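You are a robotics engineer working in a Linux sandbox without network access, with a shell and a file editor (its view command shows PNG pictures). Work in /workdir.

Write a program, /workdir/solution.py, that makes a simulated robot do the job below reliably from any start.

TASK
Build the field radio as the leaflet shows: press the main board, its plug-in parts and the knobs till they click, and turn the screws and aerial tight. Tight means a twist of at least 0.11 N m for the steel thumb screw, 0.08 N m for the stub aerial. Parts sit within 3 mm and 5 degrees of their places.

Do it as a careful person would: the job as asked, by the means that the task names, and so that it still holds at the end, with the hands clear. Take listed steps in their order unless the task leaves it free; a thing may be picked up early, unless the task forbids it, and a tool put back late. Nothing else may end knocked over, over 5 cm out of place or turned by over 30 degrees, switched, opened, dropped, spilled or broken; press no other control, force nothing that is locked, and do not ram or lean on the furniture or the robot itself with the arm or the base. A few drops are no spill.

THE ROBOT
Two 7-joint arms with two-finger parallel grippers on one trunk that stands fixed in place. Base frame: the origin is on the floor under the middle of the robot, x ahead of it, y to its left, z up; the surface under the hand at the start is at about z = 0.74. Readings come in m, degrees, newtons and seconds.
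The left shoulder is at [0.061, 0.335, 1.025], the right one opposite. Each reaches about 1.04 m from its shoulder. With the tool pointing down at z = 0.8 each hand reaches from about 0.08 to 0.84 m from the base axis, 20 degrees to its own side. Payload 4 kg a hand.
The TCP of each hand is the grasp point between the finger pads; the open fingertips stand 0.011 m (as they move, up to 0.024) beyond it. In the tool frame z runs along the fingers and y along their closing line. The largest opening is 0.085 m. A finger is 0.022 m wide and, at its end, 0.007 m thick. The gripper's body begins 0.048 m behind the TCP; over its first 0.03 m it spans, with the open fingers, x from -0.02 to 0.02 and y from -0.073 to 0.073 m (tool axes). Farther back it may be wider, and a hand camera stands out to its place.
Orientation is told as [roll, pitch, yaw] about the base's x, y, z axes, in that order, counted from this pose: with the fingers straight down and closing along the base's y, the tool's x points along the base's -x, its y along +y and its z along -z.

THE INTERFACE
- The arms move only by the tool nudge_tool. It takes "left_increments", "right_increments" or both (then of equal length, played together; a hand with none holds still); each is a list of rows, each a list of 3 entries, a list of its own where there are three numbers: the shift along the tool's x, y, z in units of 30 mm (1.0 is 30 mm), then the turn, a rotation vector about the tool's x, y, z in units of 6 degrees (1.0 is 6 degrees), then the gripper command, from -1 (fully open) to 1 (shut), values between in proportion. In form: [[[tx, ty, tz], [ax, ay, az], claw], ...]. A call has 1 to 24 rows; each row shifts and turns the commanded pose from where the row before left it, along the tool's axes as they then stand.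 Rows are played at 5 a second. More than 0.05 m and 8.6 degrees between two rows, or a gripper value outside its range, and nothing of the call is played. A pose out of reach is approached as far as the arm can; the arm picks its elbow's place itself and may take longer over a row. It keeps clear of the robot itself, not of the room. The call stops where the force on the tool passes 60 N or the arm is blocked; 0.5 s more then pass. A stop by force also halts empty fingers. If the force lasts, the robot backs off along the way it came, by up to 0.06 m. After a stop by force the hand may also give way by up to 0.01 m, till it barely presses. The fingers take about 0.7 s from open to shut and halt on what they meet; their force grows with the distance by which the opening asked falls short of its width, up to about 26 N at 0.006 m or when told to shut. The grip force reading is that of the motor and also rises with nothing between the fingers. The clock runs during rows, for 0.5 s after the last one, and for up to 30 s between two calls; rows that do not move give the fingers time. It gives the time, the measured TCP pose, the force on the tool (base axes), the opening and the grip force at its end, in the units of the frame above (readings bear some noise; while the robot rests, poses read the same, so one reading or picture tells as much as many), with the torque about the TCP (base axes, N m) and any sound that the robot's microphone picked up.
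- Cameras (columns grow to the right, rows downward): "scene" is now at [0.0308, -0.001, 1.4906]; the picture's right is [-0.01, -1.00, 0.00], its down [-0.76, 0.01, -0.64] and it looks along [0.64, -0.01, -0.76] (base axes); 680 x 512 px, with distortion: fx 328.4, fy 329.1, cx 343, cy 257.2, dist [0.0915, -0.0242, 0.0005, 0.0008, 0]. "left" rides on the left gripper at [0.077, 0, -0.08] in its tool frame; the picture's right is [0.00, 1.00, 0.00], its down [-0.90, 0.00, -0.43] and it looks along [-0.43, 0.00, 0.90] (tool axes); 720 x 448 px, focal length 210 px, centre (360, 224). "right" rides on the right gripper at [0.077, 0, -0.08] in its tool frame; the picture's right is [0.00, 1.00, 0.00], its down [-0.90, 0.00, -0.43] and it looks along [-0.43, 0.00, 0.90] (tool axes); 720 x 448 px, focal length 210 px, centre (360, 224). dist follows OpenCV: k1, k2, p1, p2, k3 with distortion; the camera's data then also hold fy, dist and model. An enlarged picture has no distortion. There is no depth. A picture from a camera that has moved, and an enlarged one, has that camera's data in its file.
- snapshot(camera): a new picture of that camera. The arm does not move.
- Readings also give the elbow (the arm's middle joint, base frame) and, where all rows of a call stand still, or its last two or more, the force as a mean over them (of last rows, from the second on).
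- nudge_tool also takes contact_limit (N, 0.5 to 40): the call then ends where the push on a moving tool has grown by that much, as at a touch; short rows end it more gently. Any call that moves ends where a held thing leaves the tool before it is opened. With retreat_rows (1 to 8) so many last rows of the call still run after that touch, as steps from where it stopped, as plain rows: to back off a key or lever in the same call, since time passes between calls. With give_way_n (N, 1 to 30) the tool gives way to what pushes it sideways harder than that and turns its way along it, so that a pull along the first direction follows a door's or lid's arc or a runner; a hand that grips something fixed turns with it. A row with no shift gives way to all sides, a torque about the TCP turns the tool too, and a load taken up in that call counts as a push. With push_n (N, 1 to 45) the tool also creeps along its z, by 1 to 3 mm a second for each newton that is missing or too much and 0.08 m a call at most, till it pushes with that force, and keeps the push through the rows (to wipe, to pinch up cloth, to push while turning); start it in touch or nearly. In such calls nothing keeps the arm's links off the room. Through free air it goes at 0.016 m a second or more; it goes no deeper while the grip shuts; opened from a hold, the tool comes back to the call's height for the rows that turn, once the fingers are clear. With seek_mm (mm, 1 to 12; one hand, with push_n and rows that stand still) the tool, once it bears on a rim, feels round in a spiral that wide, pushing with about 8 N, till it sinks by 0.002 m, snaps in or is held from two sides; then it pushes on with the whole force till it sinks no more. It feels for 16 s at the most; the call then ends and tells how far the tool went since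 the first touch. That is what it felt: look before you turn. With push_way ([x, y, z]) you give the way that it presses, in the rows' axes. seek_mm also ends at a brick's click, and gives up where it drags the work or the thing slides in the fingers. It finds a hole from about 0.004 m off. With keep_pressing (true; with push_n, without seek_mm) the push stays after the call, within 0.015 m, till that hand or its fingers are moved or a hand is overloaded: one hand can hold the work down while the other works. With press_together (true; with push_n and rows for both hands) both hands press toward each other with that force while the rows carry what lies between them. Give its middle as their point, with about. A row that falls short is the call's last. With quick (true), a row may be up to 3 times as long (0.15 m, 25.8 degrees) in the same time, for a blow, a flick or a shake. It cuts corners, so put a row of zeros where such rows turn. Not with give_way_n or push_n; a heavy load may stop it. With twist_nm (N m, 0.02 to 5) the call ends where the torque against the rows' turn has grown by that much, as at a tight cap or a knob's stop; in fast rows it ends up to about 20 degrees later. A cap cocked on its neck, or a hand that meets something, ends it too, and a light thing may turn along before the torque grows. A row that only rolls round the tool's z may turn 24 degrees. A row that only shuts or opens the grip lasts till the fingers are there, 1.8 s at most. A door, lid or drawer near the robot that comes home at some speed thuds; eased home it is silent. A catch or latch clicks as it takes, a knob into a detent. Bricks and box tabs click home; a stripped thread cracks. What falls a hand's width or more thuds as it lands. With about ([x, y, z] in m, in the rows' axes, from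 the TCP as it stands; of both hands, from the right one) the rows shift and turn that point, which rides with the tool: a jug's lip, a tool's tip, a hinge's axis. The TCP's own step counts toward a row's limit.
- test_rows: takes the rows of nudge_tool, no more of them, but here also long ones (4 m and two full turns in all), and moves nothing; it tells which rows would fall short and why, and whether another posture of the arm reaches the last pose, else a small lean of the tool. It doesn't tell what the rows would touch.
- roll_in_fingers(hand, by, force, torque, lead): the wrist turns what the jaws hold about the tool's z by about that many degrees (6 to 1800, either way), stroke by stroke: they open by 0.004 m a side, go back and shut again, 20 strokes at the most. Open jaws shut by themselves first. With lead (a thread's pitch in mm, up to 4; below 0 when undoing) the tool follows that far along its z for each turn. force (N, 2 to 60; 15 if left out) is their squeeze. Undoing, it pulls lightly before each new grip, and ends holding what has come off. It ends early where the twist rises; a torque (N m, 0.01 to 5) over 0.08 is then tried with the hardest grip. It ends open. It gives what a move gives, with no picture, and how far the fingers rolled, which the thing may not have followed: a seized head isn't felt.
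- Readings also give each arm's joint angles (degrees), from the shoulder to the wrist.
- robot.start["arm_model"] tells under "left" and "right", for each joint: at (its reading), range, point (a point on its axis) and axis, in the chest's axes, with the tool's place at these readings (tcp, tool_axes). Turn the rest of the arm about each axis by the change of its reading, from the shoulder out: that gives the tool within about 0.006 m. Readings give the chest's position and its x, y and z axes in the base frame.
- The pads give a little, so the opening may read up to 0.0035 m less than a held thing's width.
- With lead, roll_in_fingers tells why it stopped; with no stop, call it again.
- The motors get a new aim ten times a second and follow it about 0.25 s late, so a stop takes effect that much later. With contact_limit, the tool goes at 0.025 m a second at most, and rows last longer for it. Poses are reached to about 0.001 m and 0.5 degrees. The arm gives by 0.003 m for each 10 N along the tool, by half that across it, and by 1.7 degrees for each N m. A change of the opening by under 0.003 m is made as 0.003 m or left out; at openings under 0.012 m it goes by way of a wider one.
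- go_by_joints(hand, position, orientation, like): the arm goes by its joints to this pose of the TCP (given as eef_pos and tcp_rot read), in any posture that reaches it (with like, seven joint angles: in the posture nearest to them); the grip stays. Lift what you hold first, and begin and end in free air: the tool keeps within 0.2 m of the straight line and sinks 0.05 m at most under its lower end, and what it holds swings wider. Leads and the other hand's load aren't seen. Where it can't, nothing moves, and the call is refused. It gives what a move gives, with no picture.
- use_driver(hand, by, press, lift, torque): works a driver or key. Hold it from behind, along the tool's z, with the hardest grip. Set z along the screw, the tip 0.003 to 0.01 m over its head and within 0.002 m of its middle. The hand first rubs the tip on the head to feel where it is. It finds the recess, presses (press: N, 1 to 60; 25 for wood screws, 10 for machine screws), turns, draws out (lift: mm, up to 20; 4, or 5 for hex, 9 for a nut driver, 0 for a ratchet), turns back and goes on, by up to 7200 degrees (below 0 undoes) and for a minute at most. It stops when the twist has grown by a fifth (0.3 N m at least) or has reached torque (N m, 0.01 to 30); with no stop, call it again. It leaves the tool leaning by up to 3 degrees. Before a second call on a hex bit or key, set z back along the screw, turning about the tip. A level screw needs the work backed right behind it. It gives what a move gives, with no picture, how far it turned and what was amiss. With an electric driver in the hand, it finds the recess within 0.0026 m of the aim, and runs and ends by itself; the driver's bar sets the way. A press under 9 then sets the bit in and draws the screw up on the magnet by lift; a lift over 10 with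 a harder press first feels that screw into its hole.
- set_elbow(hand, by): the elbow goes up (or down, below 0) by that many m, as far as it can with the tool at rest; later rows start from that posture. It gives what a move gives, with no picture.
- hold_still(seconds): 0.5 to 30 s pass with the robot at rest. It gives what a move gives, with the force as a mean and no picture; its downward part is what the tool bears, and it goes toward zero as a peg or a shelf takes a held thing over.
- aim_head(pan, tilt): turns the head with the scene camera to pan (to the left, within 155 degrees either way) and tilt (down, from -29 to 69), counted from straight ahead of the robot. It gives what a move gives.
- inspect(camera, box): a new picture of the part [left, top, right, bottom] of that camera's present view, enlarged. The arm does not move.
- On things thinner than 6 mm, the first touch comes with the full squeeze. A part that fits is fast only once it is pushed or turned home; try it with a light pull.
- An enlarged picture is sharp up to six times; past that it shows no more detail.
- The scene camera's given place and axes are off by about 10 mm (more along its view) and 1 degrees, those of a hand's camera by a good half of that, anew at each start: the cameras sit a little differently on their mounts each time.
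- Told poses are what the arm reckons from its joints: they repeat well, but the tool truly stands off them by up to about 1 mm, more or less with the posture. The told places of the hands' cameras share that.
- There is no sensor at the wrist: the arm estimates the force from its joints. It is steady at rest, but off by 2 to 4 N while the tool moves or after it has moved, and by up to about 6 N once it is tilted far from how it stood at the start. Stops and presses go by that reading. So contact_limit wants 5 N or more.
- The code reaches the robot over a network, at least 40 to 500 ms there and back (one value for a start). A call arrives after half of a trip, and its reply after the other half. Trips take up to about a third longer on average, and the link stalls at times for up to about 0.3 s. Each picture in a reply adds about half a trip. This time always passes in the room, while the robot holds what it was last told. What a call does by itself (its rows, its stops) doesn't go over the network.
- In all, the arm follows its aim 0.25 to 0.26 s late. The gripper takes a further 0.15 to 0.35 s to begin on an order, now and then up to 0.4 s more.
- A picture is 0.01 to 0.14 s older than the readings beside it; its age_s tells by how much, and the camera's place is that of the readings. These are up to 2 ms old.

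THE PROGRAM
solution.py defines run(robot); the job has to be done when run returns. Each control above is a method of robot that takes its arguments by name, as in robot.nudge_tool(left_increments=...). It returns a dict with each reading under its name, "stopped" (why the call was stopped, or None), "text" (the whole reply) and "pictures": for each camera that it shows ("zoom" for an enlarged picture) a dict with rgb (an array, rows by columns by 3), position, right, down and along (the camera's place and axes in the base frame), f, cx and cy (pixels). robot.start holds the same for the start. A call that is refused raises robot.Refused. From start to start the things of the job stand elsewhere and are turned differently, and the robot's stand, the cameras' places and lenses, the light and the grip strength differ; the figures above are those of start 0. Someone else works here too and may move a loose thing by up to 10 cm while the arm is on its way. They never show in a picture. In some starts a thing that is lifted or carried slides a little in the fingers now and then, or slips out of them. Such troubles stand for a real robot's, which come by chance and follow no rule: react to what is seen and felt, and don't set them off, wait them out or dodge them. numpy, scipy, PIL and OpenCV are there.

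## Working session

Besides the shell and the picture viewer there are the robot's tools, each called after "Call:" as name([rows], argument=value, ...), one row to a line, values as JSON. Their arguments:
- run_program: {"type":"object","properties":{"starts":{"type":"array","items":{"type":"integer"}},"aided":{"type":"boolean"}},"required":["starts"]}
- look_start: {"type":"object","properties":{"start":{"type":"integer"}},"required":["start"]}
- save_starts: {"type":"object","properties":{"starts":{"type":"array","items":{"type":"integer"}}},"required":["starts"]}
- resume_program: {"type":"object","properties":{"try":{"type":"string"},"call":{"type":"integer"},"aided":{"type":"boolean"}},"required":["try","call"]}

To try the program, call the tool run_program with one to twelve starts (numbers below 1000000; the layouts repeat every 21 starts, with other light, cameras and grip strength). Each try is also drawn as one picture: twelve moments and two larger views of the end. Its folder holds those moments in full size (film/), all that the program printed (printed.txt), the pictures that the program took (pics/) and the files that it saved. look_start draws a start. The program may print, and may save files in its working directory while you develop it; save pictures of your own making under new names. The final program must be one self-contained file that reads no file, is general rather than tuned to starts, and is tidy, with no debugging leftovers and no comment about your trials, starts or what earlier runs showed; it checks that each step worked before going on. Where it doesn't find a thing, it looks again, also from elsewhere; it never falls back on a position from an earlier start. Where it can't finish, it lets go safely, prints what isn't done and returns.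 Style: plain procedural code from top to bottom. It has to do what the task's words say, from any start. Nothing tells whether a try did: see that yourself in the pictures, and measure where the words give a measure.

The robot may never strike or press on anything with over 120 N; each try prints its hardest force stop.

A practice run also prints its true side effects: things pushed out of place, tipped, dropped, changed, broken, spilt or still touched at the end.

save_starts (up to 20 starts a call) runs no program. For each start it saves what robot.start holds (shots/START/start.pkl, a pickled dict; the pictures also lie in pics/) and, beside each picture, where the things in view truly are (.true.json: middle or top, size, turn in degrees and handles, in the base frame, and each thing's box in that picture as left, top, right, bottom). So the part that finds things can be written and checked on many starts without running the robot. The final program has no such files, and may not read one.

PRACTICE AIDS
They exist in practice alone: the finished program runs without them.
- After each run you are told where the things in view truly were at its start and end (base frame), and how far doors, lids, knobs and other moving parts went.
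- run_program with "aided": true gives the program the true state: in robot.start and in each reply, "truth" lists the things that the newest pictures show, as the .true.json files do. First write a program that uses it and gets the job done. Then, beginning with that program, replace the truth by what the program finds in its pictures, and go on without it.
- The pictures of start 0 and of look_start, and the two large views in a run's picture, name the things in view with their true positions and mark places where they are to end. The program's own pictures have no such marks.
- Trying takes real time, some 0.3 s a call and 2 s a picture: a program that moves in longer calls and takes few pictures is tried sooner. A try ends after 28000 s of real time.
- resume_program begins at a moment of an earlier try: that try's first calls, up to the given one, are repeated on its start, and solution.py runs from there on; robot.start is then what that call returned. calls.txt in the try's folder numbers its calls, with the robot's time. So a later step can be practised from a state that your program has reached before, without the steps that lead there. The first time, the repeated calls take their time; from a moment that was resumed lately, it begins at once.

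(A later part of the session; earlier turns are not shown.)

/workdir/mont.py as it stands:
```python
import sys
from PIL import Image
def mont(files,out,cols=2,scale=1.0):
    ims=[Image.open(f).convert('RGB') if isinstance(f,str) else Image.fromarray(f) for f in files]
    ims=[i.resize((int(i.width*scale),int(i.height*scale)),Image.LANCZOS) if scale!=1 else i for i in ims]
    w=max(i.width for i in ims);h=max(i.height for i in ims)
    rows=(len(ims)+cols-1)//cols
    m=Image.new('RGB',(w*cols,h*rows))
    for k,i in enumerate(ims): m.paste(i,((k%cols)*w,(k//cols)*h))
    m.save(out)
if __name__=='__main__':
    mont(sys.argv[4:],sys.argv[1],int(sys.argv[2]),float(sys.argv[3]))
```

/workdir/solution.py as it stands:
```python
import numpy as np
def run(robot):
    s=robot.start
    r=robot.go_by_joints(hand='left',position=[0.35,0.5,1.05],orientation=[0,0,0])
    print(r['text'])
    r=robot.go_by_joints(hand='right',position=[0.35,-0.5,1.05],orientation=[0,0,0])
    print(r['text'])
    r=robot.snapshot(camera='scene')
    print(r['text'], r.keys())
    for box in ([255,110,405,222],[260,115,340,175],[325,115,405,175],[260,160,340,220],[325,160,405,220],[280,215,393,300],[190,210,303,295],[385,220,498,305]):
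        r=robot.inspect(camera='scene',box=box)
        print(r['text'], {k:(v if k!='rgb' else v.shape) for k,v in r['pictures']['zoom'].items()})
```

View /workdir/v/a.png

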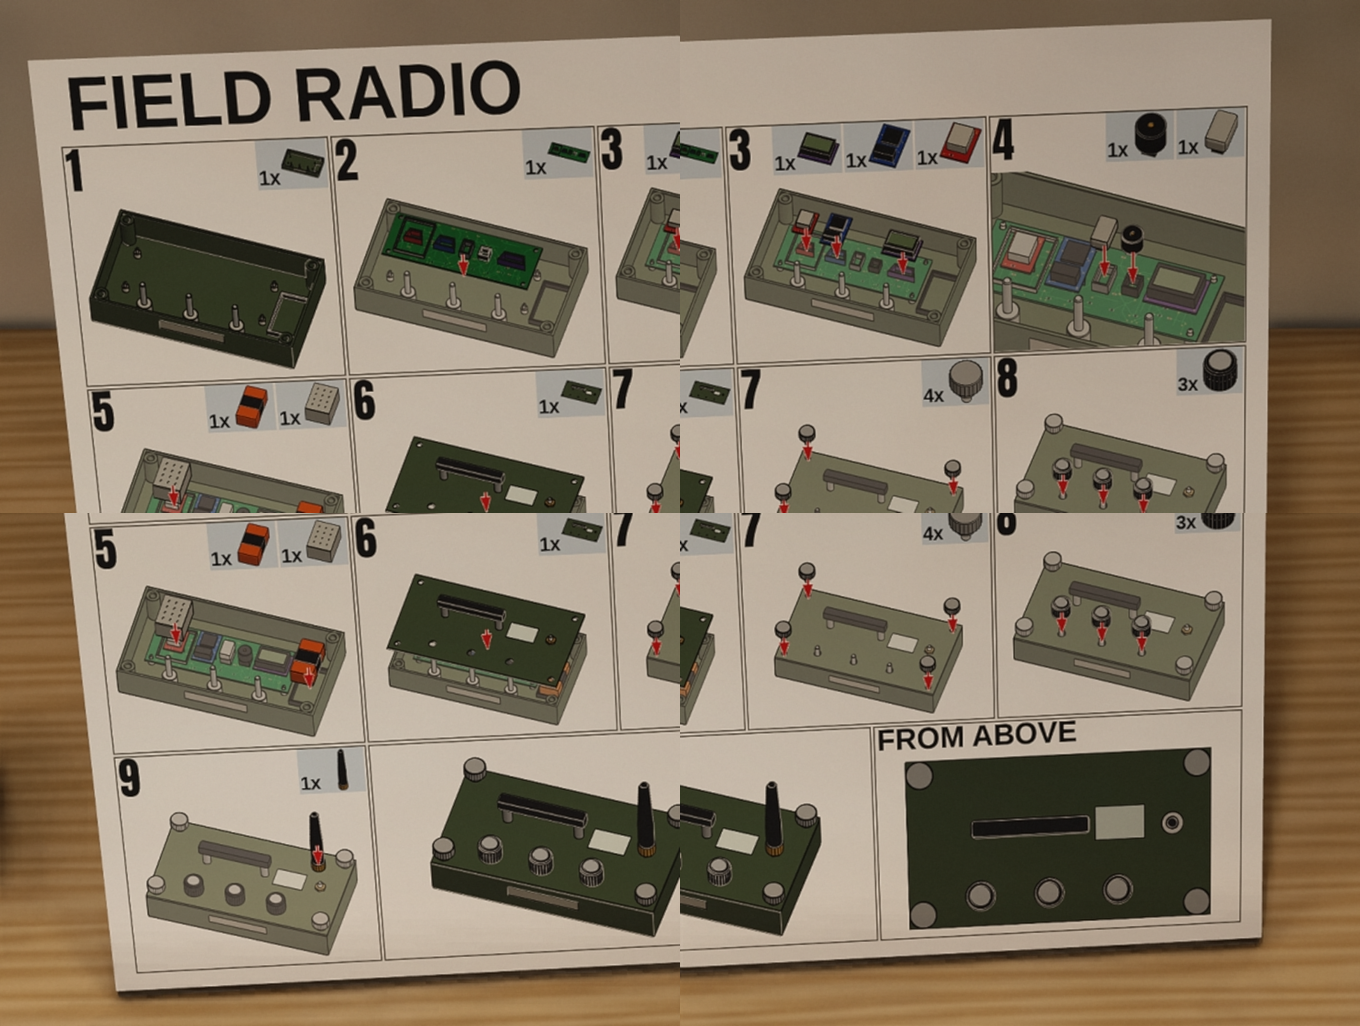

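View /workdir/v/b.png

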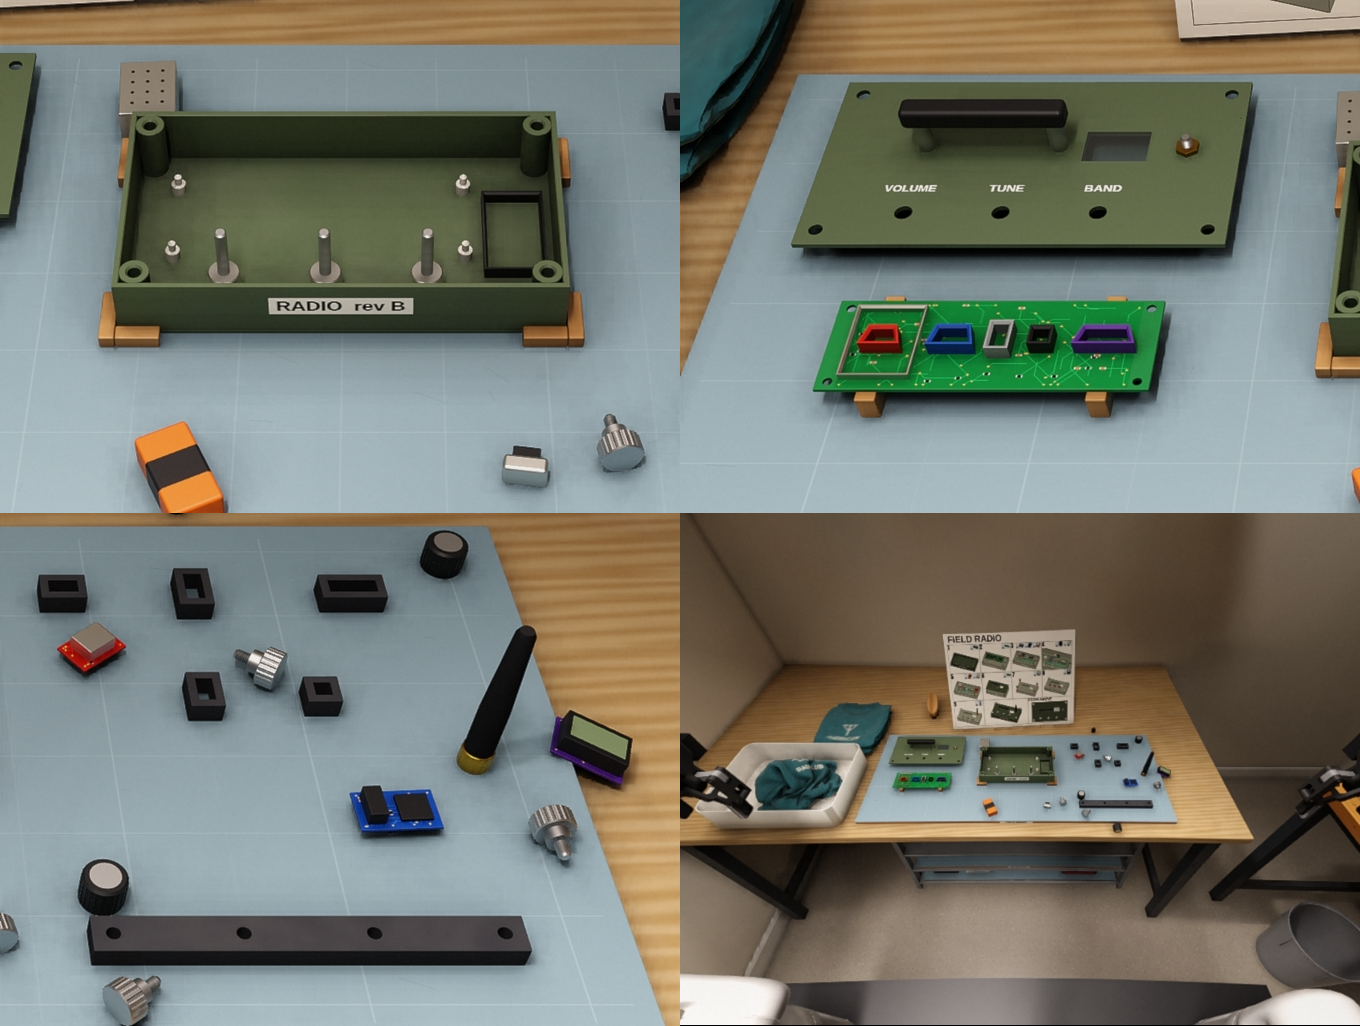

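```bash
cd /workdir; python3 - <<'E'
import pickle,numpy as np
from mont import mont
ims=[]
for s in range(20):
    d=pickle.load(open(f'shots/{s}/start.pkl','rb'))
    ims.append(d['pictures']['scene']['rgb'][60:380,0:620])
    P=d['pictures']
    print(s,d['left_eef_pos'],d['right_eef_pos'],d['chest position'],[ (c,P[c]['rgb'].shape[:2],P[c]['f'],P[c]['cx'],P[c]['cy'],P[c].get('dist') is not None) for c in P], P['scene']['position'])
mont(ims[:10],'v/a.png',3,0.8); mont(ims[10:],'v/b.png',3,0.8)
E
python3 -c "import torch" ; python3 -c "import numba"; python3 -c "import mujoco"; pip list 2>/dev/null; which gcc g++ cc
```

```text
0 [0.4443, 0.1181, 1.0733] [0.4649, -0.2815, 1.0234] [-0.0, -0.0, 1.0249] [('scene', (512, 680), 328.4, 343.0, 257.2, True), ('right', (448, 720), 210.0, 360.0, 224.0, False), ('left', (448, 720), 210.0, 360.0, 224.0, False)] [ 3.0800e-02 -1.0000e-03  1.4906e+00]
1 [0.4322, 0.1579, 1.0863] [0.4966, -0.221, 0.996] [0.0001, 0.0003, 1.0247] [('scene', (512, 680), 298.2, 343.0, 257.2, True), ('right', (448, 720), 210.0, 360.0, 224.0, False), ('left', (448, 720), 210.0, 360.0, 224.0, False)] [ 0.0306 -0.0044  1.4904]
2 [0.4321, 0.1579, 1.0962] [0.423, -0.1821, 1.1004] [-0.0002, -0.0001, 1.0247] [('scene', (512, 680), 282.9, 343.0, 257.2, True), ('right', (448, 720), 210.0, 360.0, 224.0, False), ('left', (448, 720), 210.0, 360.0, 224.0, False)] [0.0305 0.0142 1.4918]
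3 [0.4284, 0.1663, 1.0758] [0.4997, -0.299, 0.9959] [0.0001, 0.0001, 1.0249] [('scene', (512, 680), 319.0, 343.0, 257.2, True), ('right', (448, 720), 210.0, 360.0, 224.0, False), ('left', (448, 720), 210.0, 360.0, 224.0, False)] [0.0308 0.0031 1.4905]
4 [0.5228, 0.1473, 1.0367] [0.475, -0.2643, 1.0736] [-0.0001, -0.0, 1.0247] [('scene', (512, 680), 280.7, 343.0, 257.2, True), ('right', (448, 720), 210.0, 360.0, 224.0, False), ('left', (448, 720), 210.0, 360.0, 224.0, False)] [0.0305 0.0021 1.49  ]
5 [0.4373, 0.1421, 1.0818] [0.4917, -0.2319, 1.0589] [0.0, -0.0001, 1.0248] [('scene', (512, 680), 256.6, 343.0, 257.2, True), ('right', (448, 720), 210.0, 360.0, 224.0, False), ('left', (448, 720), 210.0, 360.0, 224.0, False)] [0.029  0.0135 1.4895]
6 [0.4093, 0.2087, 1.0979] [0.4984, -0.218, 1.0531] [0.0, -0.0002, 1.0247] [('scene', (512, 680), 251.3, 343.0, 257.2, True), ('right', (448, 720), 210.0, 360.0, 224.0, False), ('left', (448, 720), 210.0, 360.0, 224.0, False)] [0.0311 0.0265 1.4967]
7 [0.4388, 0.1371, 1.0584] [0.4302, -0.3326, 1.0756] [0.0, -0.0, 1.0248] [('scene', (512, 680), 254.4, 343.0, 257.2, True), ('right', (448, 720), 210.0, 360.0, 224.0, False), ('left', (448, 720), 210.0, 360.0, 224.0, False)] [0.0299 0.003  1.4893]
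8 [0.5144, 0.175, 1.0365] [0.4461, -0.3105, 1.0724] [0.0, 0.0001, 1.0249] [('scene', (512, 680), 251.0, 343.0, 257.2, True), ('right', (448, 720), 210.0, 360.0, 224.0, False), ('left', (448, 720), 210.0, 360.0, 224.0, False)] [0.032  0.0024 1.4921]
9 [0.535, 0.0946, 0.9966] [0.4679, -0.2758, 1.0759] [0.0, 0.0, 1.0248] [('scene', (512, 680), 282.7, 343.0, 257.2, True), ('right', (448, 720), 210.0, 360.0, 224.0, False), ('left', (448, 720), 210.0, 360.0, 224.0, False)] [ 0.0418 -0.0092  1.5101]
10 [0.4934, 0.2279, 1.0426] [0.5082, -0.1927, 1.0213] [-0.0, -0.0001, 1.0248] [('scene', (512, 680), 273.0, 343.0, 257.2, True), ('right', (448, 720), 210.0, 360.0, 224.0, False), ('left', (448, 720), 210.0, 360.0, 224.0, False)] [0.0303 0.0091 1.4905]
11 [0.4381, 0.1397, 1.0742] [0.4127, -0.2031, 1.0814] [-0.0, -0.0, 1.0248] [('scene', (512, 680), 251.6, 343.0, 257.2, True), ('right', (448, 720), 210.0, 360.0, 224.0, False), ('left', (448, 720), 210.0, 360.0, 224.0, False)] [0.0287 0.0125 1.4889]
12 [0.4448, 0.1162, 1.0634] [0.4592, -0.29, 1.0638] [-0.0, -0.0, 1.0249] [('scene', (512, 680), 339.4, 343.0, 257.2, True), ('right', (448, 720), 210.0, 360.0, 224.0, False), ('left', (448, 720), 210.0, 360.0, 224.0, False)] [0.022  0.0124 1.4811]
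13 [0.4981, 0.2176, 1.0628] [0.4947, -0.2247, 1.0041] [0.0, 0.0001, 1.0249] [('scene', (512, 680), 288.3, 343.0, 257.2, True), ('right', (448, 720), 210.0, 360.0, 224.0, False), ('left', (448, 720), 210.0, 360.0, 224.0, False)] [ 2.9300e-02 -1.3000e-03  1.4885e+00]
14 [0.5112, 0.1842, 1.022] [0.4342, -0.1522, 1.0586] [-0.0001, 0.0001, 1.0249] [('scene', (512, 680), 304.4, 343.0, 257.2, True), ('right', (448, 720), 210.0, 360.0, 224.0, False), ('left', (448, 720), 210.0, 360.0, 224.0, False)] [0.0223 0.0061 1.4807]
15 [0.4409, 0.1305, 1.0696] [0.4388, -0.3203, 1.0787] [-0.0001, 0.0001, 1.0248] [('scene', (512, 680), 251.6, 343.0, 257.2, True), ('right', (448, 720), 210.0, 360.0, 224.0, False), ('left', (448, 720), 210.0, 360.0, 224.0, False)] [ 0.0313 -0.0028  1.4912]
16 [0.4083, 0.2109, 1.0833] [0.4805, -0.2543, 1.0147] [-0.0001, 0.0001, 1.0247] [('scene', (512, 680), 271.7, 343.0, 257.2, True), ('right', (448, 720), 210.0, 360.0, 224.0, False), ('left', (448, 720), 210.0, 360.0, 224.0, False)] [0.0264 0.0055 1.4851]
17 [0.5087, 0.1898, 0.9993] [0.486, -0.2435, 1.0345] [0.0001, 0.0001, 1.0247] [('scene', (512, 680), 294.2, 343.0, 257.2, True), ('right', (448, 720), 210.0, 360.0, 224.0, False), ('left', (448, 720), 210.0, 360.0, 224.0, False)] [0.0332 0.0185 1.4967]
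18 [0.4129, 0.2024, 1.0762] [0.5268, -0.1312, 1.0212] [-0.0001, 0.0001, 1.0249] [('scene', (512, 680), 279.4, 343.0, 257.2, True), ('right', (448, 720), 210.0, 360.0, 224.0, False), ('left', (448, 720), 210.0, 360.0, 224.0, False)] [0.03   0.0171 1.4917]
19 [0.4343, 0.1504, 1.0817] [0.4237, -0.1788, 1.0941] [-0.0, -0.0001, 1.0248] [('scene', (512, 680), 290.4, 343.0, 257.2, True), ('right', (448, 720), 210.0, 360.0, 224.0, False), ('left', (448, 720), 210.0, 360.0, 224.0, False)] [0.0305 0.0105 1.4909]Traceback (most recent call last):
  File "<string>", line 1, in <module>
    import torch
ModuleNotFoundError: No module named 'torch'
Traceback (most recent call last):
  File "<string>", line 1, in <module>
    import numba
ModuleNotFoundError: No module named 'numba'
which: no gcc in (/usr/local/sbin:/usr/local/bin:/usr/sbin:/usr/bin:/sbin:/bin)
which: no g++ in (/usr/local/sbin:/usr/local/bin:/usr/sbin:/usr/bin:/sbin:/bin)
which: no cc in (/usr/local/sbin:/usr/local/bin:/usr/sbin:/usr/bin:/sbin:/bin)
```

View /workdir/v/a.png

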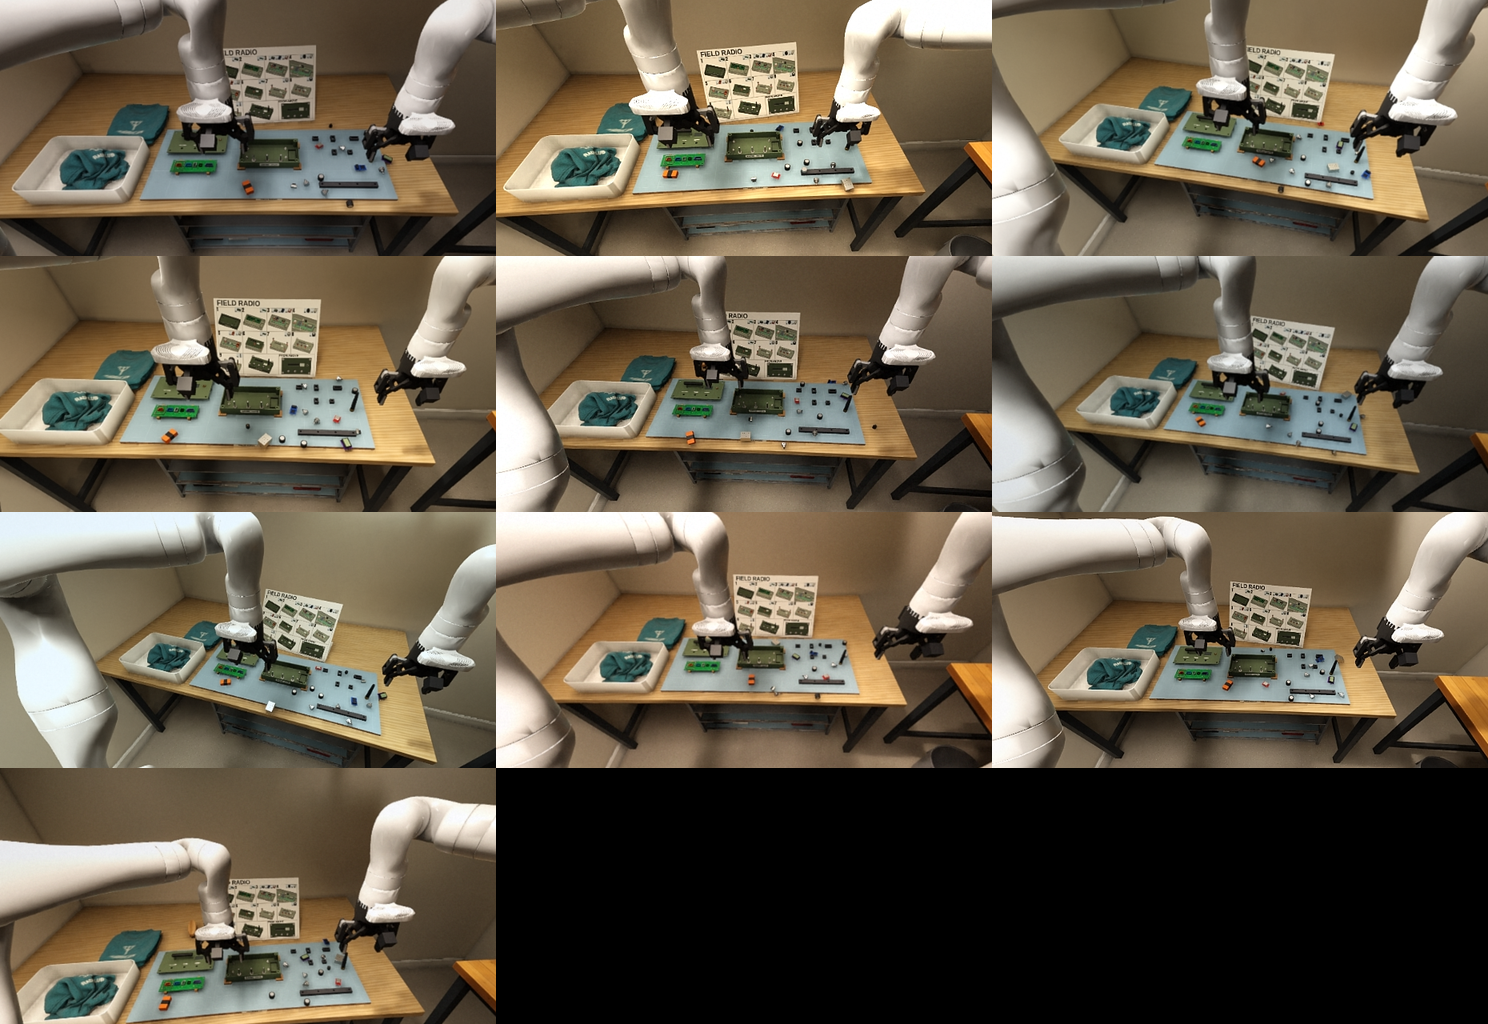

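View /workdir/v/b.png

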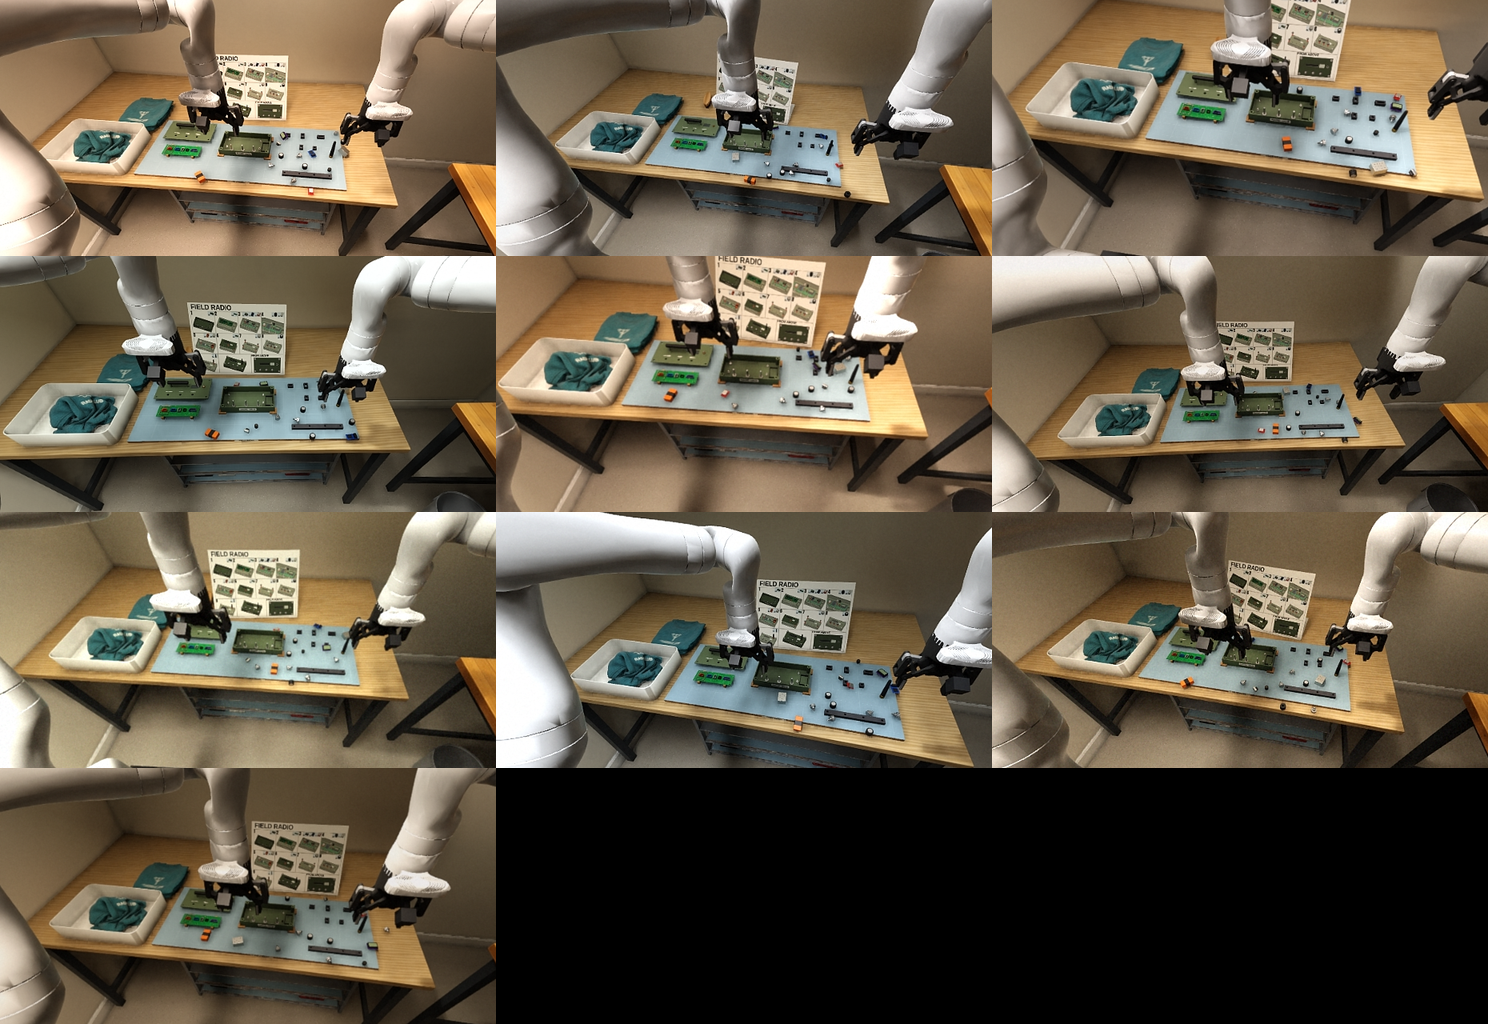

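```bash
cd /workdir; cat > base.py <<'E'
import time, pickle
import numpy as np
from scipy.spatial.transform import Rotation as Rot
R0=np.diag([-1.,1,-1])
S={}
def rpy2R(a): return Rot.from_euler('xyz',a,degrees=True).as_matrix()@R0
def R2rpy(R): return Rot.from_matrix(R@R0).as_euler('xyz',degrees=True)
def note(r):
    if 'left_eef_pos' in r: S['r']=r
    return r
def tcp(h):
    r=S['r']; return np.array(r[h+'_eef_pos']),rpy2R(r[h+'_tcp_rot'])
def rows_to(p0,Ra,p1,Rb,claw,step=0.04,turn=8.0):
    rv=Rot.from_matrix(Ra.T@Rb).as_rotvec()
    n=max(1,int(np.ceil(max(np.linalg.norm(p1-p0)/step,np.degrees(np.linalg.norm(rv))/turn))))
    rows=[];R=Ra
    for i in range(n):
        rows.append([(R.T@(p1-p0)/n/0.03).tolist(),(np.degrees(rv)/n/6).tolist(),claw])
        R=R@Rot.from_rotvec(rv/n).as_matrix()
    return rows
def move(h,p,R,claw=-1,step=0.04,**kw):
    p0,Ra=tcp(h)
    rows=rows_to(p0,Ra,np.array(p,float),R,claw,step)
    for i in range(0,len(rows),24):
        r=note(S['robot'].nudge_tool(**{h+'_increments':rows[i:i+24]},**kw))
    return r
def project(pic,P):
    d=np.asarray(P)-pic['position']
    z=d@pic['along']
    return np.stack([pic['cx']+pic['f']*(d@pic['right'])/z,pic['cy']+pic.get('fy',pic['f'])*(d@pic['down'])/z],-1)
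CAMP=np.array([0.077,0,-0.08]);CAMR=np.array([[0,1,0],[-0.9025,0,-0.4307],[-0.4307,0,0.9025]])
def handcam(h):
    p,R=tcp(h)
    return dict(position=p+R@CAMP,right=R@CAMR[0],down=R@CAMR[1],along=R@CAMR[2],f=210.,cx=360.,cy=224.)
def zoom(h,P,z=6):
    u,v=project(handcam(h),P)
    w,hh=360/z,224/z
    u=np.clip(u,w,720-w);v=np.clip(v,hh,448-hh)
    r=S['robot'].inspect(camera=h,box=[int(u-w),int(v-hh),int(u+w),int(v+hh)])
    return r['pictures']['zoom']
E
cat base.py > solution.py; cat >> solution.py <<'E'
def run(robot):
    S['robot']=robot; note(robot.start)
    t=time.time()
    def T(n,r):
        nonlocal t
        print(n,'real %.2f'%(time.time()-t),list(r.get('pictures',{})), r.get('time'),r.get('right_eef_pos'),r.get('right_tcp_rot'),r.get('right_gripper_width'),r.get('right_grasp_force'),r.get('right_contact_force'),r['stopped']); t=time.time()
    r=note(robot.go_by_joints(hand='left',position=[0.35,0.5,1.05],orientation=[0,0,0])); T('gbj',r)
    r=move('right',[0.68,0.0,0.92],rpy2R([0,0,0])); T('move',r); print(r['text']); print(r.keys())
    r=robot.snapshot(camera='right'); T('snap',r); print(r['pictures']['right'].keys())
    for i in range(3):
        r=note(robot.nudge_tool(right_increments=[[[0,0,0],[0,0,0],-1]])); T('zero',r)
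    for i in range(4):
        r=note(robot.nudge_tool(right_increments=[[[0.01,0,0],[0,0,0],-1]])); T('0.3mm',r)
    r=note(robot.hold_still(seconds=1)); T('hold',r)
    for c in (-0.5,0,0.5,0.6,0.7,0.8,0.9,1):
        r=note(robot.nudge_tool(right_increments=[[[0,0,0],[0,0,0],c]])); T('claw %g'%c,r)
    r=robot.snapshot(camera='right'); T('snap',r)
    z=zoom('right',tcp('right')[0],3); T('zoom',r)
    r=note(robot.nudge_tool(right_increments=[[[0,0,0],[0,0,0],-1]])); T('open',r)
    r=robot.test_rows(right_increments=[[[0,0,0],[0,0,30],-1]]); T('test',r); print(r)
    r=robot.test_rows(right_increments=[[[-20,0,0],[0,0,0],-1]]); T('test',r); print(r)
    r=note(robot.aim_head(pan=0,tilt=45)); T('head',r)
    r=note(robot.go_by_joints(hand='right',position=[0.60,-0.1,0.92],orientation=[0,0,180])); T('gbj',r); print(r['text'])
    r=robot.snapshot(camera='right'); T('snap',r)
    r=robot.snapshot(camera='scene'); T('snap',r)
    r=robot.inspect(camera='scene',box=[300,120,470,290])
E
```

```text
(no output)
```

Call:
run_program(starts=[0], aided=true)

```text
start 0: the program ran to its end; ended at 40 s after 29 calls; force stops 0; side effects: none; picture: runs/004_start0/film.png
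truly, at the start (base frame, m): orange battery middle [0.553, 0.093, 0.761], turned 115.0 degrees; radio lid middle [0.77, 0.3, 0.78], turned -90.0 degrees; green main board middle [0.645, 0.295, 0.771], turned -90.0 degrees; red tuner module middle [0.753, -0.176, 0.76], turned 37.0 degrees; blue processor module middle [0.643, -0.312, 0.76], turned -177.0 degrees; purple display module middle [0.69, -0.422, 0.751], turned 66.0 degrees; silver crystal middle [0.562, -0.067, 0.758], turned -8.0 degrees; black buzzer middle [0.884, -0.241, 0.749], turned 165.0 degrees; tin shield middle [0.799, 0.126, 0.762], turned 93.0 degrees; steel thumb screw middle [0.575, -0.109, 0.762], turned 102.0 degrees; steel thumb screw middle [0.535, -0.173, 0.762], turned 35.0 degrees; steel thumb screw middle [0.625, -0.385, 0.762], turned 94.0 degrees; steel thumb screw middle [0.74, -0.26, 0.762], turned -33.0 degrees; black radio knob middle [0.596, -0.164, 0.761], turned 151.0 degrees; black radio knob middle [0.494, -0.248, 0.751], turned -87.0 degrees; black radio knob middle [0.823, -0.376, 0.761], turned -144.0 degrees
truly, at the end (base frame, m): orange battery middle [0.553, 0.093, 0.761], turned 115.0 degrees; radio lid middle [0.77, 0.3, 0.78], turned -90.0 degrees; green main board middle [0.645, 0.295, 0.771], turned -90.0 degrees; red tuner module middle [0.753, -0.176, 0.76], turned 37.0 degrees; blue processor module middle [0.643, -0.312, 0.76], turned -177.0 degrees; purple display module middle [0.69, -0.422, 0.751], turned 66.0 degrees; silver crystal middle [0.562, -0.067, 0.758], turned -8.0 degrees; tin shield middle [0.799, 0.126, 0.762], turned 93.0 degrees; steel thumb screw middle [0.575, -0.109, 0.762], turned 102.0 degrees; steel thumb screw middle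 [0.535, -0.173, 0.762], turned 35.0 degrees; steel thumb screw middle [0.625, -0.385, 0.762], turned 94.0 degrees; steel thumb screw middle [0.74, -0.26, 0.762], turned -33.0 degrees; black radio knob middle [0.596, -0.164, 0.761], turned 151.0 degrees; black radio knob middle [0.494, -0.248, 0.751], turned -87.0 degrees; black radio knob middle [0.823, -0.376, 0.761], turned -144.0 degrees; stub aerial middle [0.68, -0.36, 0.799], turned -90.0 degrees
: [0.013, 0.021, 0.016], 'yaw': -8.0, 'tilt': 90, 'foot_top_z': [0.752, 0.765]}, {'name': 'black buzzer', 'centre': [0.884, -0.241, 0.749], 'size': [0.015, 0.015, 0.018], 'yaw': 165.0, 'tilt': 180, 'foot_top_z': [0.74, 0.758]}, {'name': 'tin shield', 'centre': [0.799, 0.126, 0.762], 'size': [0.03, 0.04, 0.021], 'yaw': 93.0, 'tilt': 0, 'foot_top_z': [0.752, 0.773]}, {'name': 'steel thumb screw', 'centre': [0.575, -0.109, 0.762], 'size': [0.02, 0.02, 0.025], 'yaw': 102.0, 'tilt': 90, 'foot_top_z': [0.749, 0.775]}, {'name': 'steel thumb screw', 'centre': [0.535, -0.173, 0.762], 'size': [0.02, 0.02, 0.025], 'yaw': 35.0, 'tilt': 90, 'foot_top_z': [0.751, 0.773]}, {'name': 'steel thumb screw', 'centre': [0.625, -0.385, 0.762], 'size': [0.02, 0.02, 0.025], 'yaw': 94.0, 'tilt': 90, 'foot_top_z': [0.752, 0.772]}, {'name': 'steel thumb screw', 'centre': [0.74, -0.26, 0.762], 'size': [0.02, 0.02, 0.025], 'yaw': -33.0, 'tilt': 90, 'foot_top_z': [0.749, 0.775]}, {'name': 'black radio knob', 'centre': [0.596, -0.164, 0.761], 'size': [0.022, 0.022, 0.017], 'yaw': 151.0, 'tilt': 0, 'foot_top_z': [0.752, 0.769]}, {'name': 'black radio knob', 'centre': [0.494, -0.248, 0.751], 'size': [0.022, 0.022, 0.017], 'yaw': -87.0, 'tilt': 90, 'foot_top_z': [0.737, 0.765]}, {'name': 'black radio knob', 'centre': [0.823, -0.376, 0.761], 'size': [0.022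, 0.022, 0.017], 'yaw': -144.0, 'tilt': 0, 'foot_top_z': [0.752, 0.769]}], 'pictures': {}}
head real 1.30 [] 30.7 [0.6788, 0.0006, 0.9205] [0.0, 0.0, -0.1] 0.0848 0.1 [-0.5, -0.7, -1.3] None
gbj real 9.03 [] 39.2 [0.6006, -0.1001, 0.9199] [-0.1, -0.2, 180.0] 0.0848 0.1 [-0.6, 0.7, -0.2] None
time: 39.2
left_eef_pos: [0.3501, 0.4999, 1.0499]
left_tcp_rot: [0.0, -0.2, -0.1]
left_contact_force: [1.4, -1.2, 0.6]
left_wrist_torque: [0.2, 0.21, 0.03]
left_gripper_width: 0.0852
left_grasp_force: 0.1
left_joint angles: [90.4, -48.2, 66.5, 102.7, 43.7, 98.1, 154.3]
left_elbow: [0.0708, 0.6389, 1.3098]
right_eef_pos: [0.6006, -0.1001, 0.9199]
right_tcp_rot: [-0.1, -0.2, 180.0]
right_contact_force: [-0.6, 0.7, -0.2]
right_wrist_torque: [0.11, 0.07, -0.12]
right_gripper_width: 0.0848
right_grasp_force: 0.1
right_joint angles: [38.6, 45.9, 33.4, 65.9, -24.3, 74.8, -7.2]
right_elbow: [0.3021, -0.1448, 1.3149]
chest position: [-0.0, -0.0, 1.0249]
chest axes: [[1.0, 0.0, 0.0], [0.0, 1.0, 0.0], [0.0, 0.0, 1.0]]
head pan, tilt: [0.0, 45.0]
snap real 1.77 ['right'] None None None None None None None
snap real 1.50 ['scene'] None None None None None None None
```

```bash
cd /workdir; d=$(ls -d runs/* | tail -1); cut -c1-600 $d/printed.txt; ls $d/pics
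```

```text
gbj real 5.59 [] 4.8 [0.4649, -0.2815, 1.0234] [0.0, 0.0, -0.1] 0.0852 0.1 [-0.1, 0.3, -0.2] None
move real 3.06 [] 7.8 [0.68, 0.0005, 0.9212] [0.1, 0.0, -0.1] 0.0852 0.0 [-1.0, -1.2, 0.7] None
time: 7.8
left_eef_pos: [0.3501, 0.4999, 1.0499]
left_tcp_rot: [0.0, -0.2, -0.1]
left_contact_force: [0.8, 0.2, 0.4]
left_wrist_torque: [0.01, 0.16, 0.17]
left_gripper_width: 0.0852
left_grasp_force: 0.2
left_joint angles: [90.4, -48.1, 66.5, 102.7, 43.7, 98.1, 154.3]
left_elbow: [0.0708, 0.6389, 1.3098]
right_eef_pos: [0.68, 0.0005, 0.9212]
right_tcp_rot: [0.1, 0.0, -0.1]
right_contact_force: [-1.0, -1.2, 0.7]
right_wrist_torque: [0.15, -0.13, -0.18]
right_gripper_width: 0.0852
right_grasp_force: 0.0
right_joint angles: [24.8, 72.3, -57.5, 9.6, 55.3, 102.4, 146.8]
right_elbow: [0.426, -0.17, 1.158]
right joints allow a turn about the tool's z of: [320.0, -30.0]
chest position: [-0.0, -0.0, 1.0249]
chest axes: [[1.0, 0.0, 0.0], [0.0, 1.0, 0.0], [0.0, 0.0, 1.0]]
head pan, tilt: [-0.6, 49.9]
dict_keys(['stopped', 'text', 'time', 'left_eef_pos', 'left_tcp_rot', 'left_contact_force', 'left_wrist_torque', 'left_gripper_width', 'left_grasp_force', 'left_joint angles', 'left_elbow', 'right_eef_pos', 'right_tcp_rot', 'right_contact_force', 'right_wrist_torque', 'right_gripper_width', 'right_grasp_force', 'right_joint angles', 'right_elbow', "right joints allow a turn about the tool's z of", 'chest position', 'chest axes', 'head pan, tilt', 'truth', 'pictures'])
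snap real 1.84 ['right'] None None None None None None None
dict_keys(['position', 'right', 'down', 'along', 'f', 'cx', 'cy', 'age_s', 'rgb'])
zero real 1.04 [] 8.9 [0.68, 0.0006, 0.9209] [0.0, 0.0, -0.1] 0.0852 0.1 [-0.5, -1.1, -0.6] None
zero real 0.99 [] 9.8 [0.68, 0.0006, 0.9208] [0.0, 0.0, -0.1] 0.0852 0.0 [-0.5, -1.3, -0.6] None
zero real 0.91 [] 10.7 [0.68, 0.0006, 0.9208] [0.0, 0.0, -0.1] 0.0852 0.1 [-0.6, -1.4, -0.7] None
0.3mm real 0.91 [] 11.6 [0.68, 0.0006, 0.9208] [0.0, 0.0, -0.1] 0.0852 0.1 [-0.5, -1.4, -0.6] None
0.3mm real 0.94 [] 12.5 [0.68, 0.0006, 0.9208] [0.0, 0.0, -0.1] 0.0852 0.2 [-0.6, -1.3, -0.6] None
0.3mm real 0.85 [] 13.4 [0.6788, 0.0005, 0.9206] [0.0, 0.0, -0.1] 0.0852 0.0 [-0.5, -0.9, -1.2] None
0.3mm real 2.02 [] 14.3 [0.6788, 0.0006, 0.9205] [0.0, 0.0, -0.1] 0.0852 0.1 [-0.5, -0.8, -1.3] None
hold real 1.57 [] 16.0 [0.6788, 0.0006, 0.9205] [0.0, 0.0, -0.1] 0.0852 0.1 [-0.6, -0.8, -1.2] None
claw -0.5 real 1.35 [] 17.3 [0.6788, 0.0006, 0.9205] [0.0, 0.0, -0.1] 0.064 0.0 [-0.6, -0.9, -1.3] None
claw 0 real 1.45 [] 18.7 [0.6788, 0.0006, 0.9205] [0.0, 0.0, -0.1] 0.042 0.0 [-0.5, -0.8, -1.2] None
claw 0.5 real 2.24 [] 20.2 [0.6788, 0.0006, 0.9205] [0.0, 0.0, -0.1] 0.0212 0.1 [-0.5, -0.7, -1.2] None
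claw 0.6 real 1.18 [] 21.5 [0.6788, 0.0006, 0.9205] [0.0, 0.0, -0.1] 0.0172 0.2 [-0.5, -0.8, -1.2] None
claw 0.7 real 1.46 [] 22.8 [0.6788, 0.0006, 0.9205] [0.0, 0.0, -0.1] 0.0132 0.0 [-0.4, -0.8, -1.2] None
claw 0.8 real 1.40 [] 23.9 [0.6788, 0.0006, 0.9205] [0.0, 0.0, -0.1] 0.0084 0.0 [-0.4, -0.8, -1.3] None
claw 0.9 real 2.43 [] 25.6 [0.6788, 0.0006, 0.9205] [0.0, 0.0, -0.1] 0.0048 0.1 [-0.6, -0.7, -1.2] None
claw 1 real 1.12 [] 26.7 [0.6788, 0.0006, 0.9205] [0.0, 0.0, -0.1] 0.0 20.9 [-0.4, -1.0, -1.3] None
snap real 1.20 ['right'] None None None None None None None
zoom real 1.06 ['right'] None None None None None None None
open real 1.86 [] 29.1 [0.6788, 0.0006, 0.9205] [0.0, 0.0, -0.1] 0.0848 0.0 [-0.5, -0.8, -1.3] None
test real 1.06 [] None None None None None None None
{'stopped': None, 'text': 'every row is in reach', 'every row is in reach': '', 'truth': [{'name': 'orange battery', 'centre': [0.553, 0.093, 0.761], 'size': [0.026, 0.048, 0.018], 'yaw': 115.0, 'tilt': 0, 'foot_top_z': [0.752, 0.77]}, {'name': 'radio lid', 'centre': [0.77, 0.3, 0.78], 'size': [0.22, 0.12, 0.037], 'yaw': -90.0, 'tilt': 0, 'foot_top_z': [0.762, 0.799]}, {'name': 'green main board', 'centre': [0.645, 0.295, 0.771], 'size': [0.16, 0.056, 0.01], 'yaw': -90.0, 'tilt': 0, 'foot_top_z': [0.766, 0.776]}, {'name': 'red tuner module', 'centre': [0.753, -0.176, 0.76], 'size': [0.021, 0.0
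test real 0.59 [] None None None None None None None
{'stopped': None, 'text': 'right hand would fall short: row 1 (row 1: joint 4 at its end (1 is at the shoulder); short by 0.592 m and 0.0 degrees; no clear posture reaches the last pose from here)', 'right hand would fall short': 'row 1 (row 1: joint 4 at its end (1 is at the shoulder); short by 0.592 m and 0.0 degrees; no clear posture reaches the last pose from here)', 'truth': [{'name': 'orange battery', 'centre': [0.553, 0.093, 0.761], 'size': [0.026, 0.048, 0.018], 'yaw': 115.0, 'tilt': 0, 'foot_top_z': [0.752, 0.77]}, {'name': 'radio lid', 'centre': [0.77, 0.3, 0.78], 'size': [0.22, 0.12
head real 1.30 [] 30.7 [0.6788, 0.0006, 0.9205] [0.0, 0.0, -0.1] 0.0848 0.1 [-0.5, -0.7, -1.3] None
gbj real 9.03 [] 39.2 [0.6006, -0.1001, 0.9199] [-0.1, -0.2, 180.0] 0.0848 0.1 [-0.6, 0.7, -0.2] None
time: 39.2
left_eef_pos: [0.3501, 0.4999, 1.0499]
left_tcp_rot: [0.0, -0.2, -0.1]
left_contact_force: [1.4, -1.2, 0.6]
left_wrist_torque: [0.2, 0.21, 0.03]
left_gripper_width: 0.0852
left_grasp_force: 0.1
left_joint angles: [90.4, -48.2, 66.5, 102.7, 43.7, 98.1, 154.3]
left_elbow: [0.0708, 0.6389, 1.3098]
right_eef_pos: [0.6006, -0.1001, 0.9199]
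right_tcp_rot: [-0.1, -0.2, 180.0]
right_contact_force: [-0.6, 0.7, -0.2]
right_wrist_torque: [0.11, 0.07, -0.12]
right_gripper_width: 0.0848
right_grasp_force: 0.1
right_joint angles: [38.6, 45.9, 33.4, 65.9, -24.3, 74.8, -7.2]
right_elbow: [0.3021, -0.1448, 1.3149]
chest position: [-0.0, -0.0, 1.0249]
chest axes: [[1.0, 0.0, 0.0], [0.0, 1.0, 0.0], [0.0, 0.0, 1.0]]
head pan, tilt: [0.0, 45.0]
snap real 1.77 ['right'] None None None None None None None
snap real 1.50 ['scene'] None None None None None None None
000_left.json
000_left.png
000_right.json
000_right.png
000_scene.json
000_scene.png
004_right.json
004_right.png
024_right.json
024_right.png
025_zoom.json
025_zoom.png
033_right.json
033_right.png
034_scene.json
034_scene.png
035_zoom.json
035_zoom.png
```

```bash
cd /workdir; d=runs/004_start0/pics; python3 mont.py v/a.png 2 1 $d/004_right.png $d/024_right.png $d/025_zoom.png $d/033_right.png $d/034_scene.png $d/035_zoom.png
cat > geo.py <<'E'
import json,numpy as np
from PIL import Image
def load(f):
    p=json.load(open(f[:-4]+'.json'))
    for k in ('position','right','down','along'): p[k]=np.array(p[k])
    p['rgb']=np.array(Image.open(f).convert('RGB'))
    return p
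def ray(p,u,v):
    d=p['along']+p['right']*(u-p['cx'])/p['f']+p['down']*(v-p['cy'])/p.get('fy',p['f'])
    return d
def onz(p,u,v,z):
    d=ray(p,u,v);return p['position']+d*(z-p['position'][2])/d[2]
E
python3 -c "
from geo import *
p=load('runs/003_start0/pics/010_zoom.png')
for uv in [(150,125),(537,125),(133,271),(548,271)]: print(onz(p,*uv,0.792))
p=load('runs/003_start0/pics/011_zoom.png')
for uv in [(863-680,94),(1232-680,94),(815-680,229),(1208-680,229)]: print(onz(p,*uv,0.765))
"
```

```text
[0.70364057 0.10311988 0.792     ]
[ 0.70150682 -0.08568855  0.792     ]
[0.61113251 0.10505736 0.792     ]
[ 0.60898547 -0.08492764  0.792     ]
[0.77602218 0.37103131 0.765     ]
[0.77386177 0.17986355 0.765     ]
[0.6823487  0.37325207 0.765     ]
[0.68018234 0.18155844 0.765     ]
```

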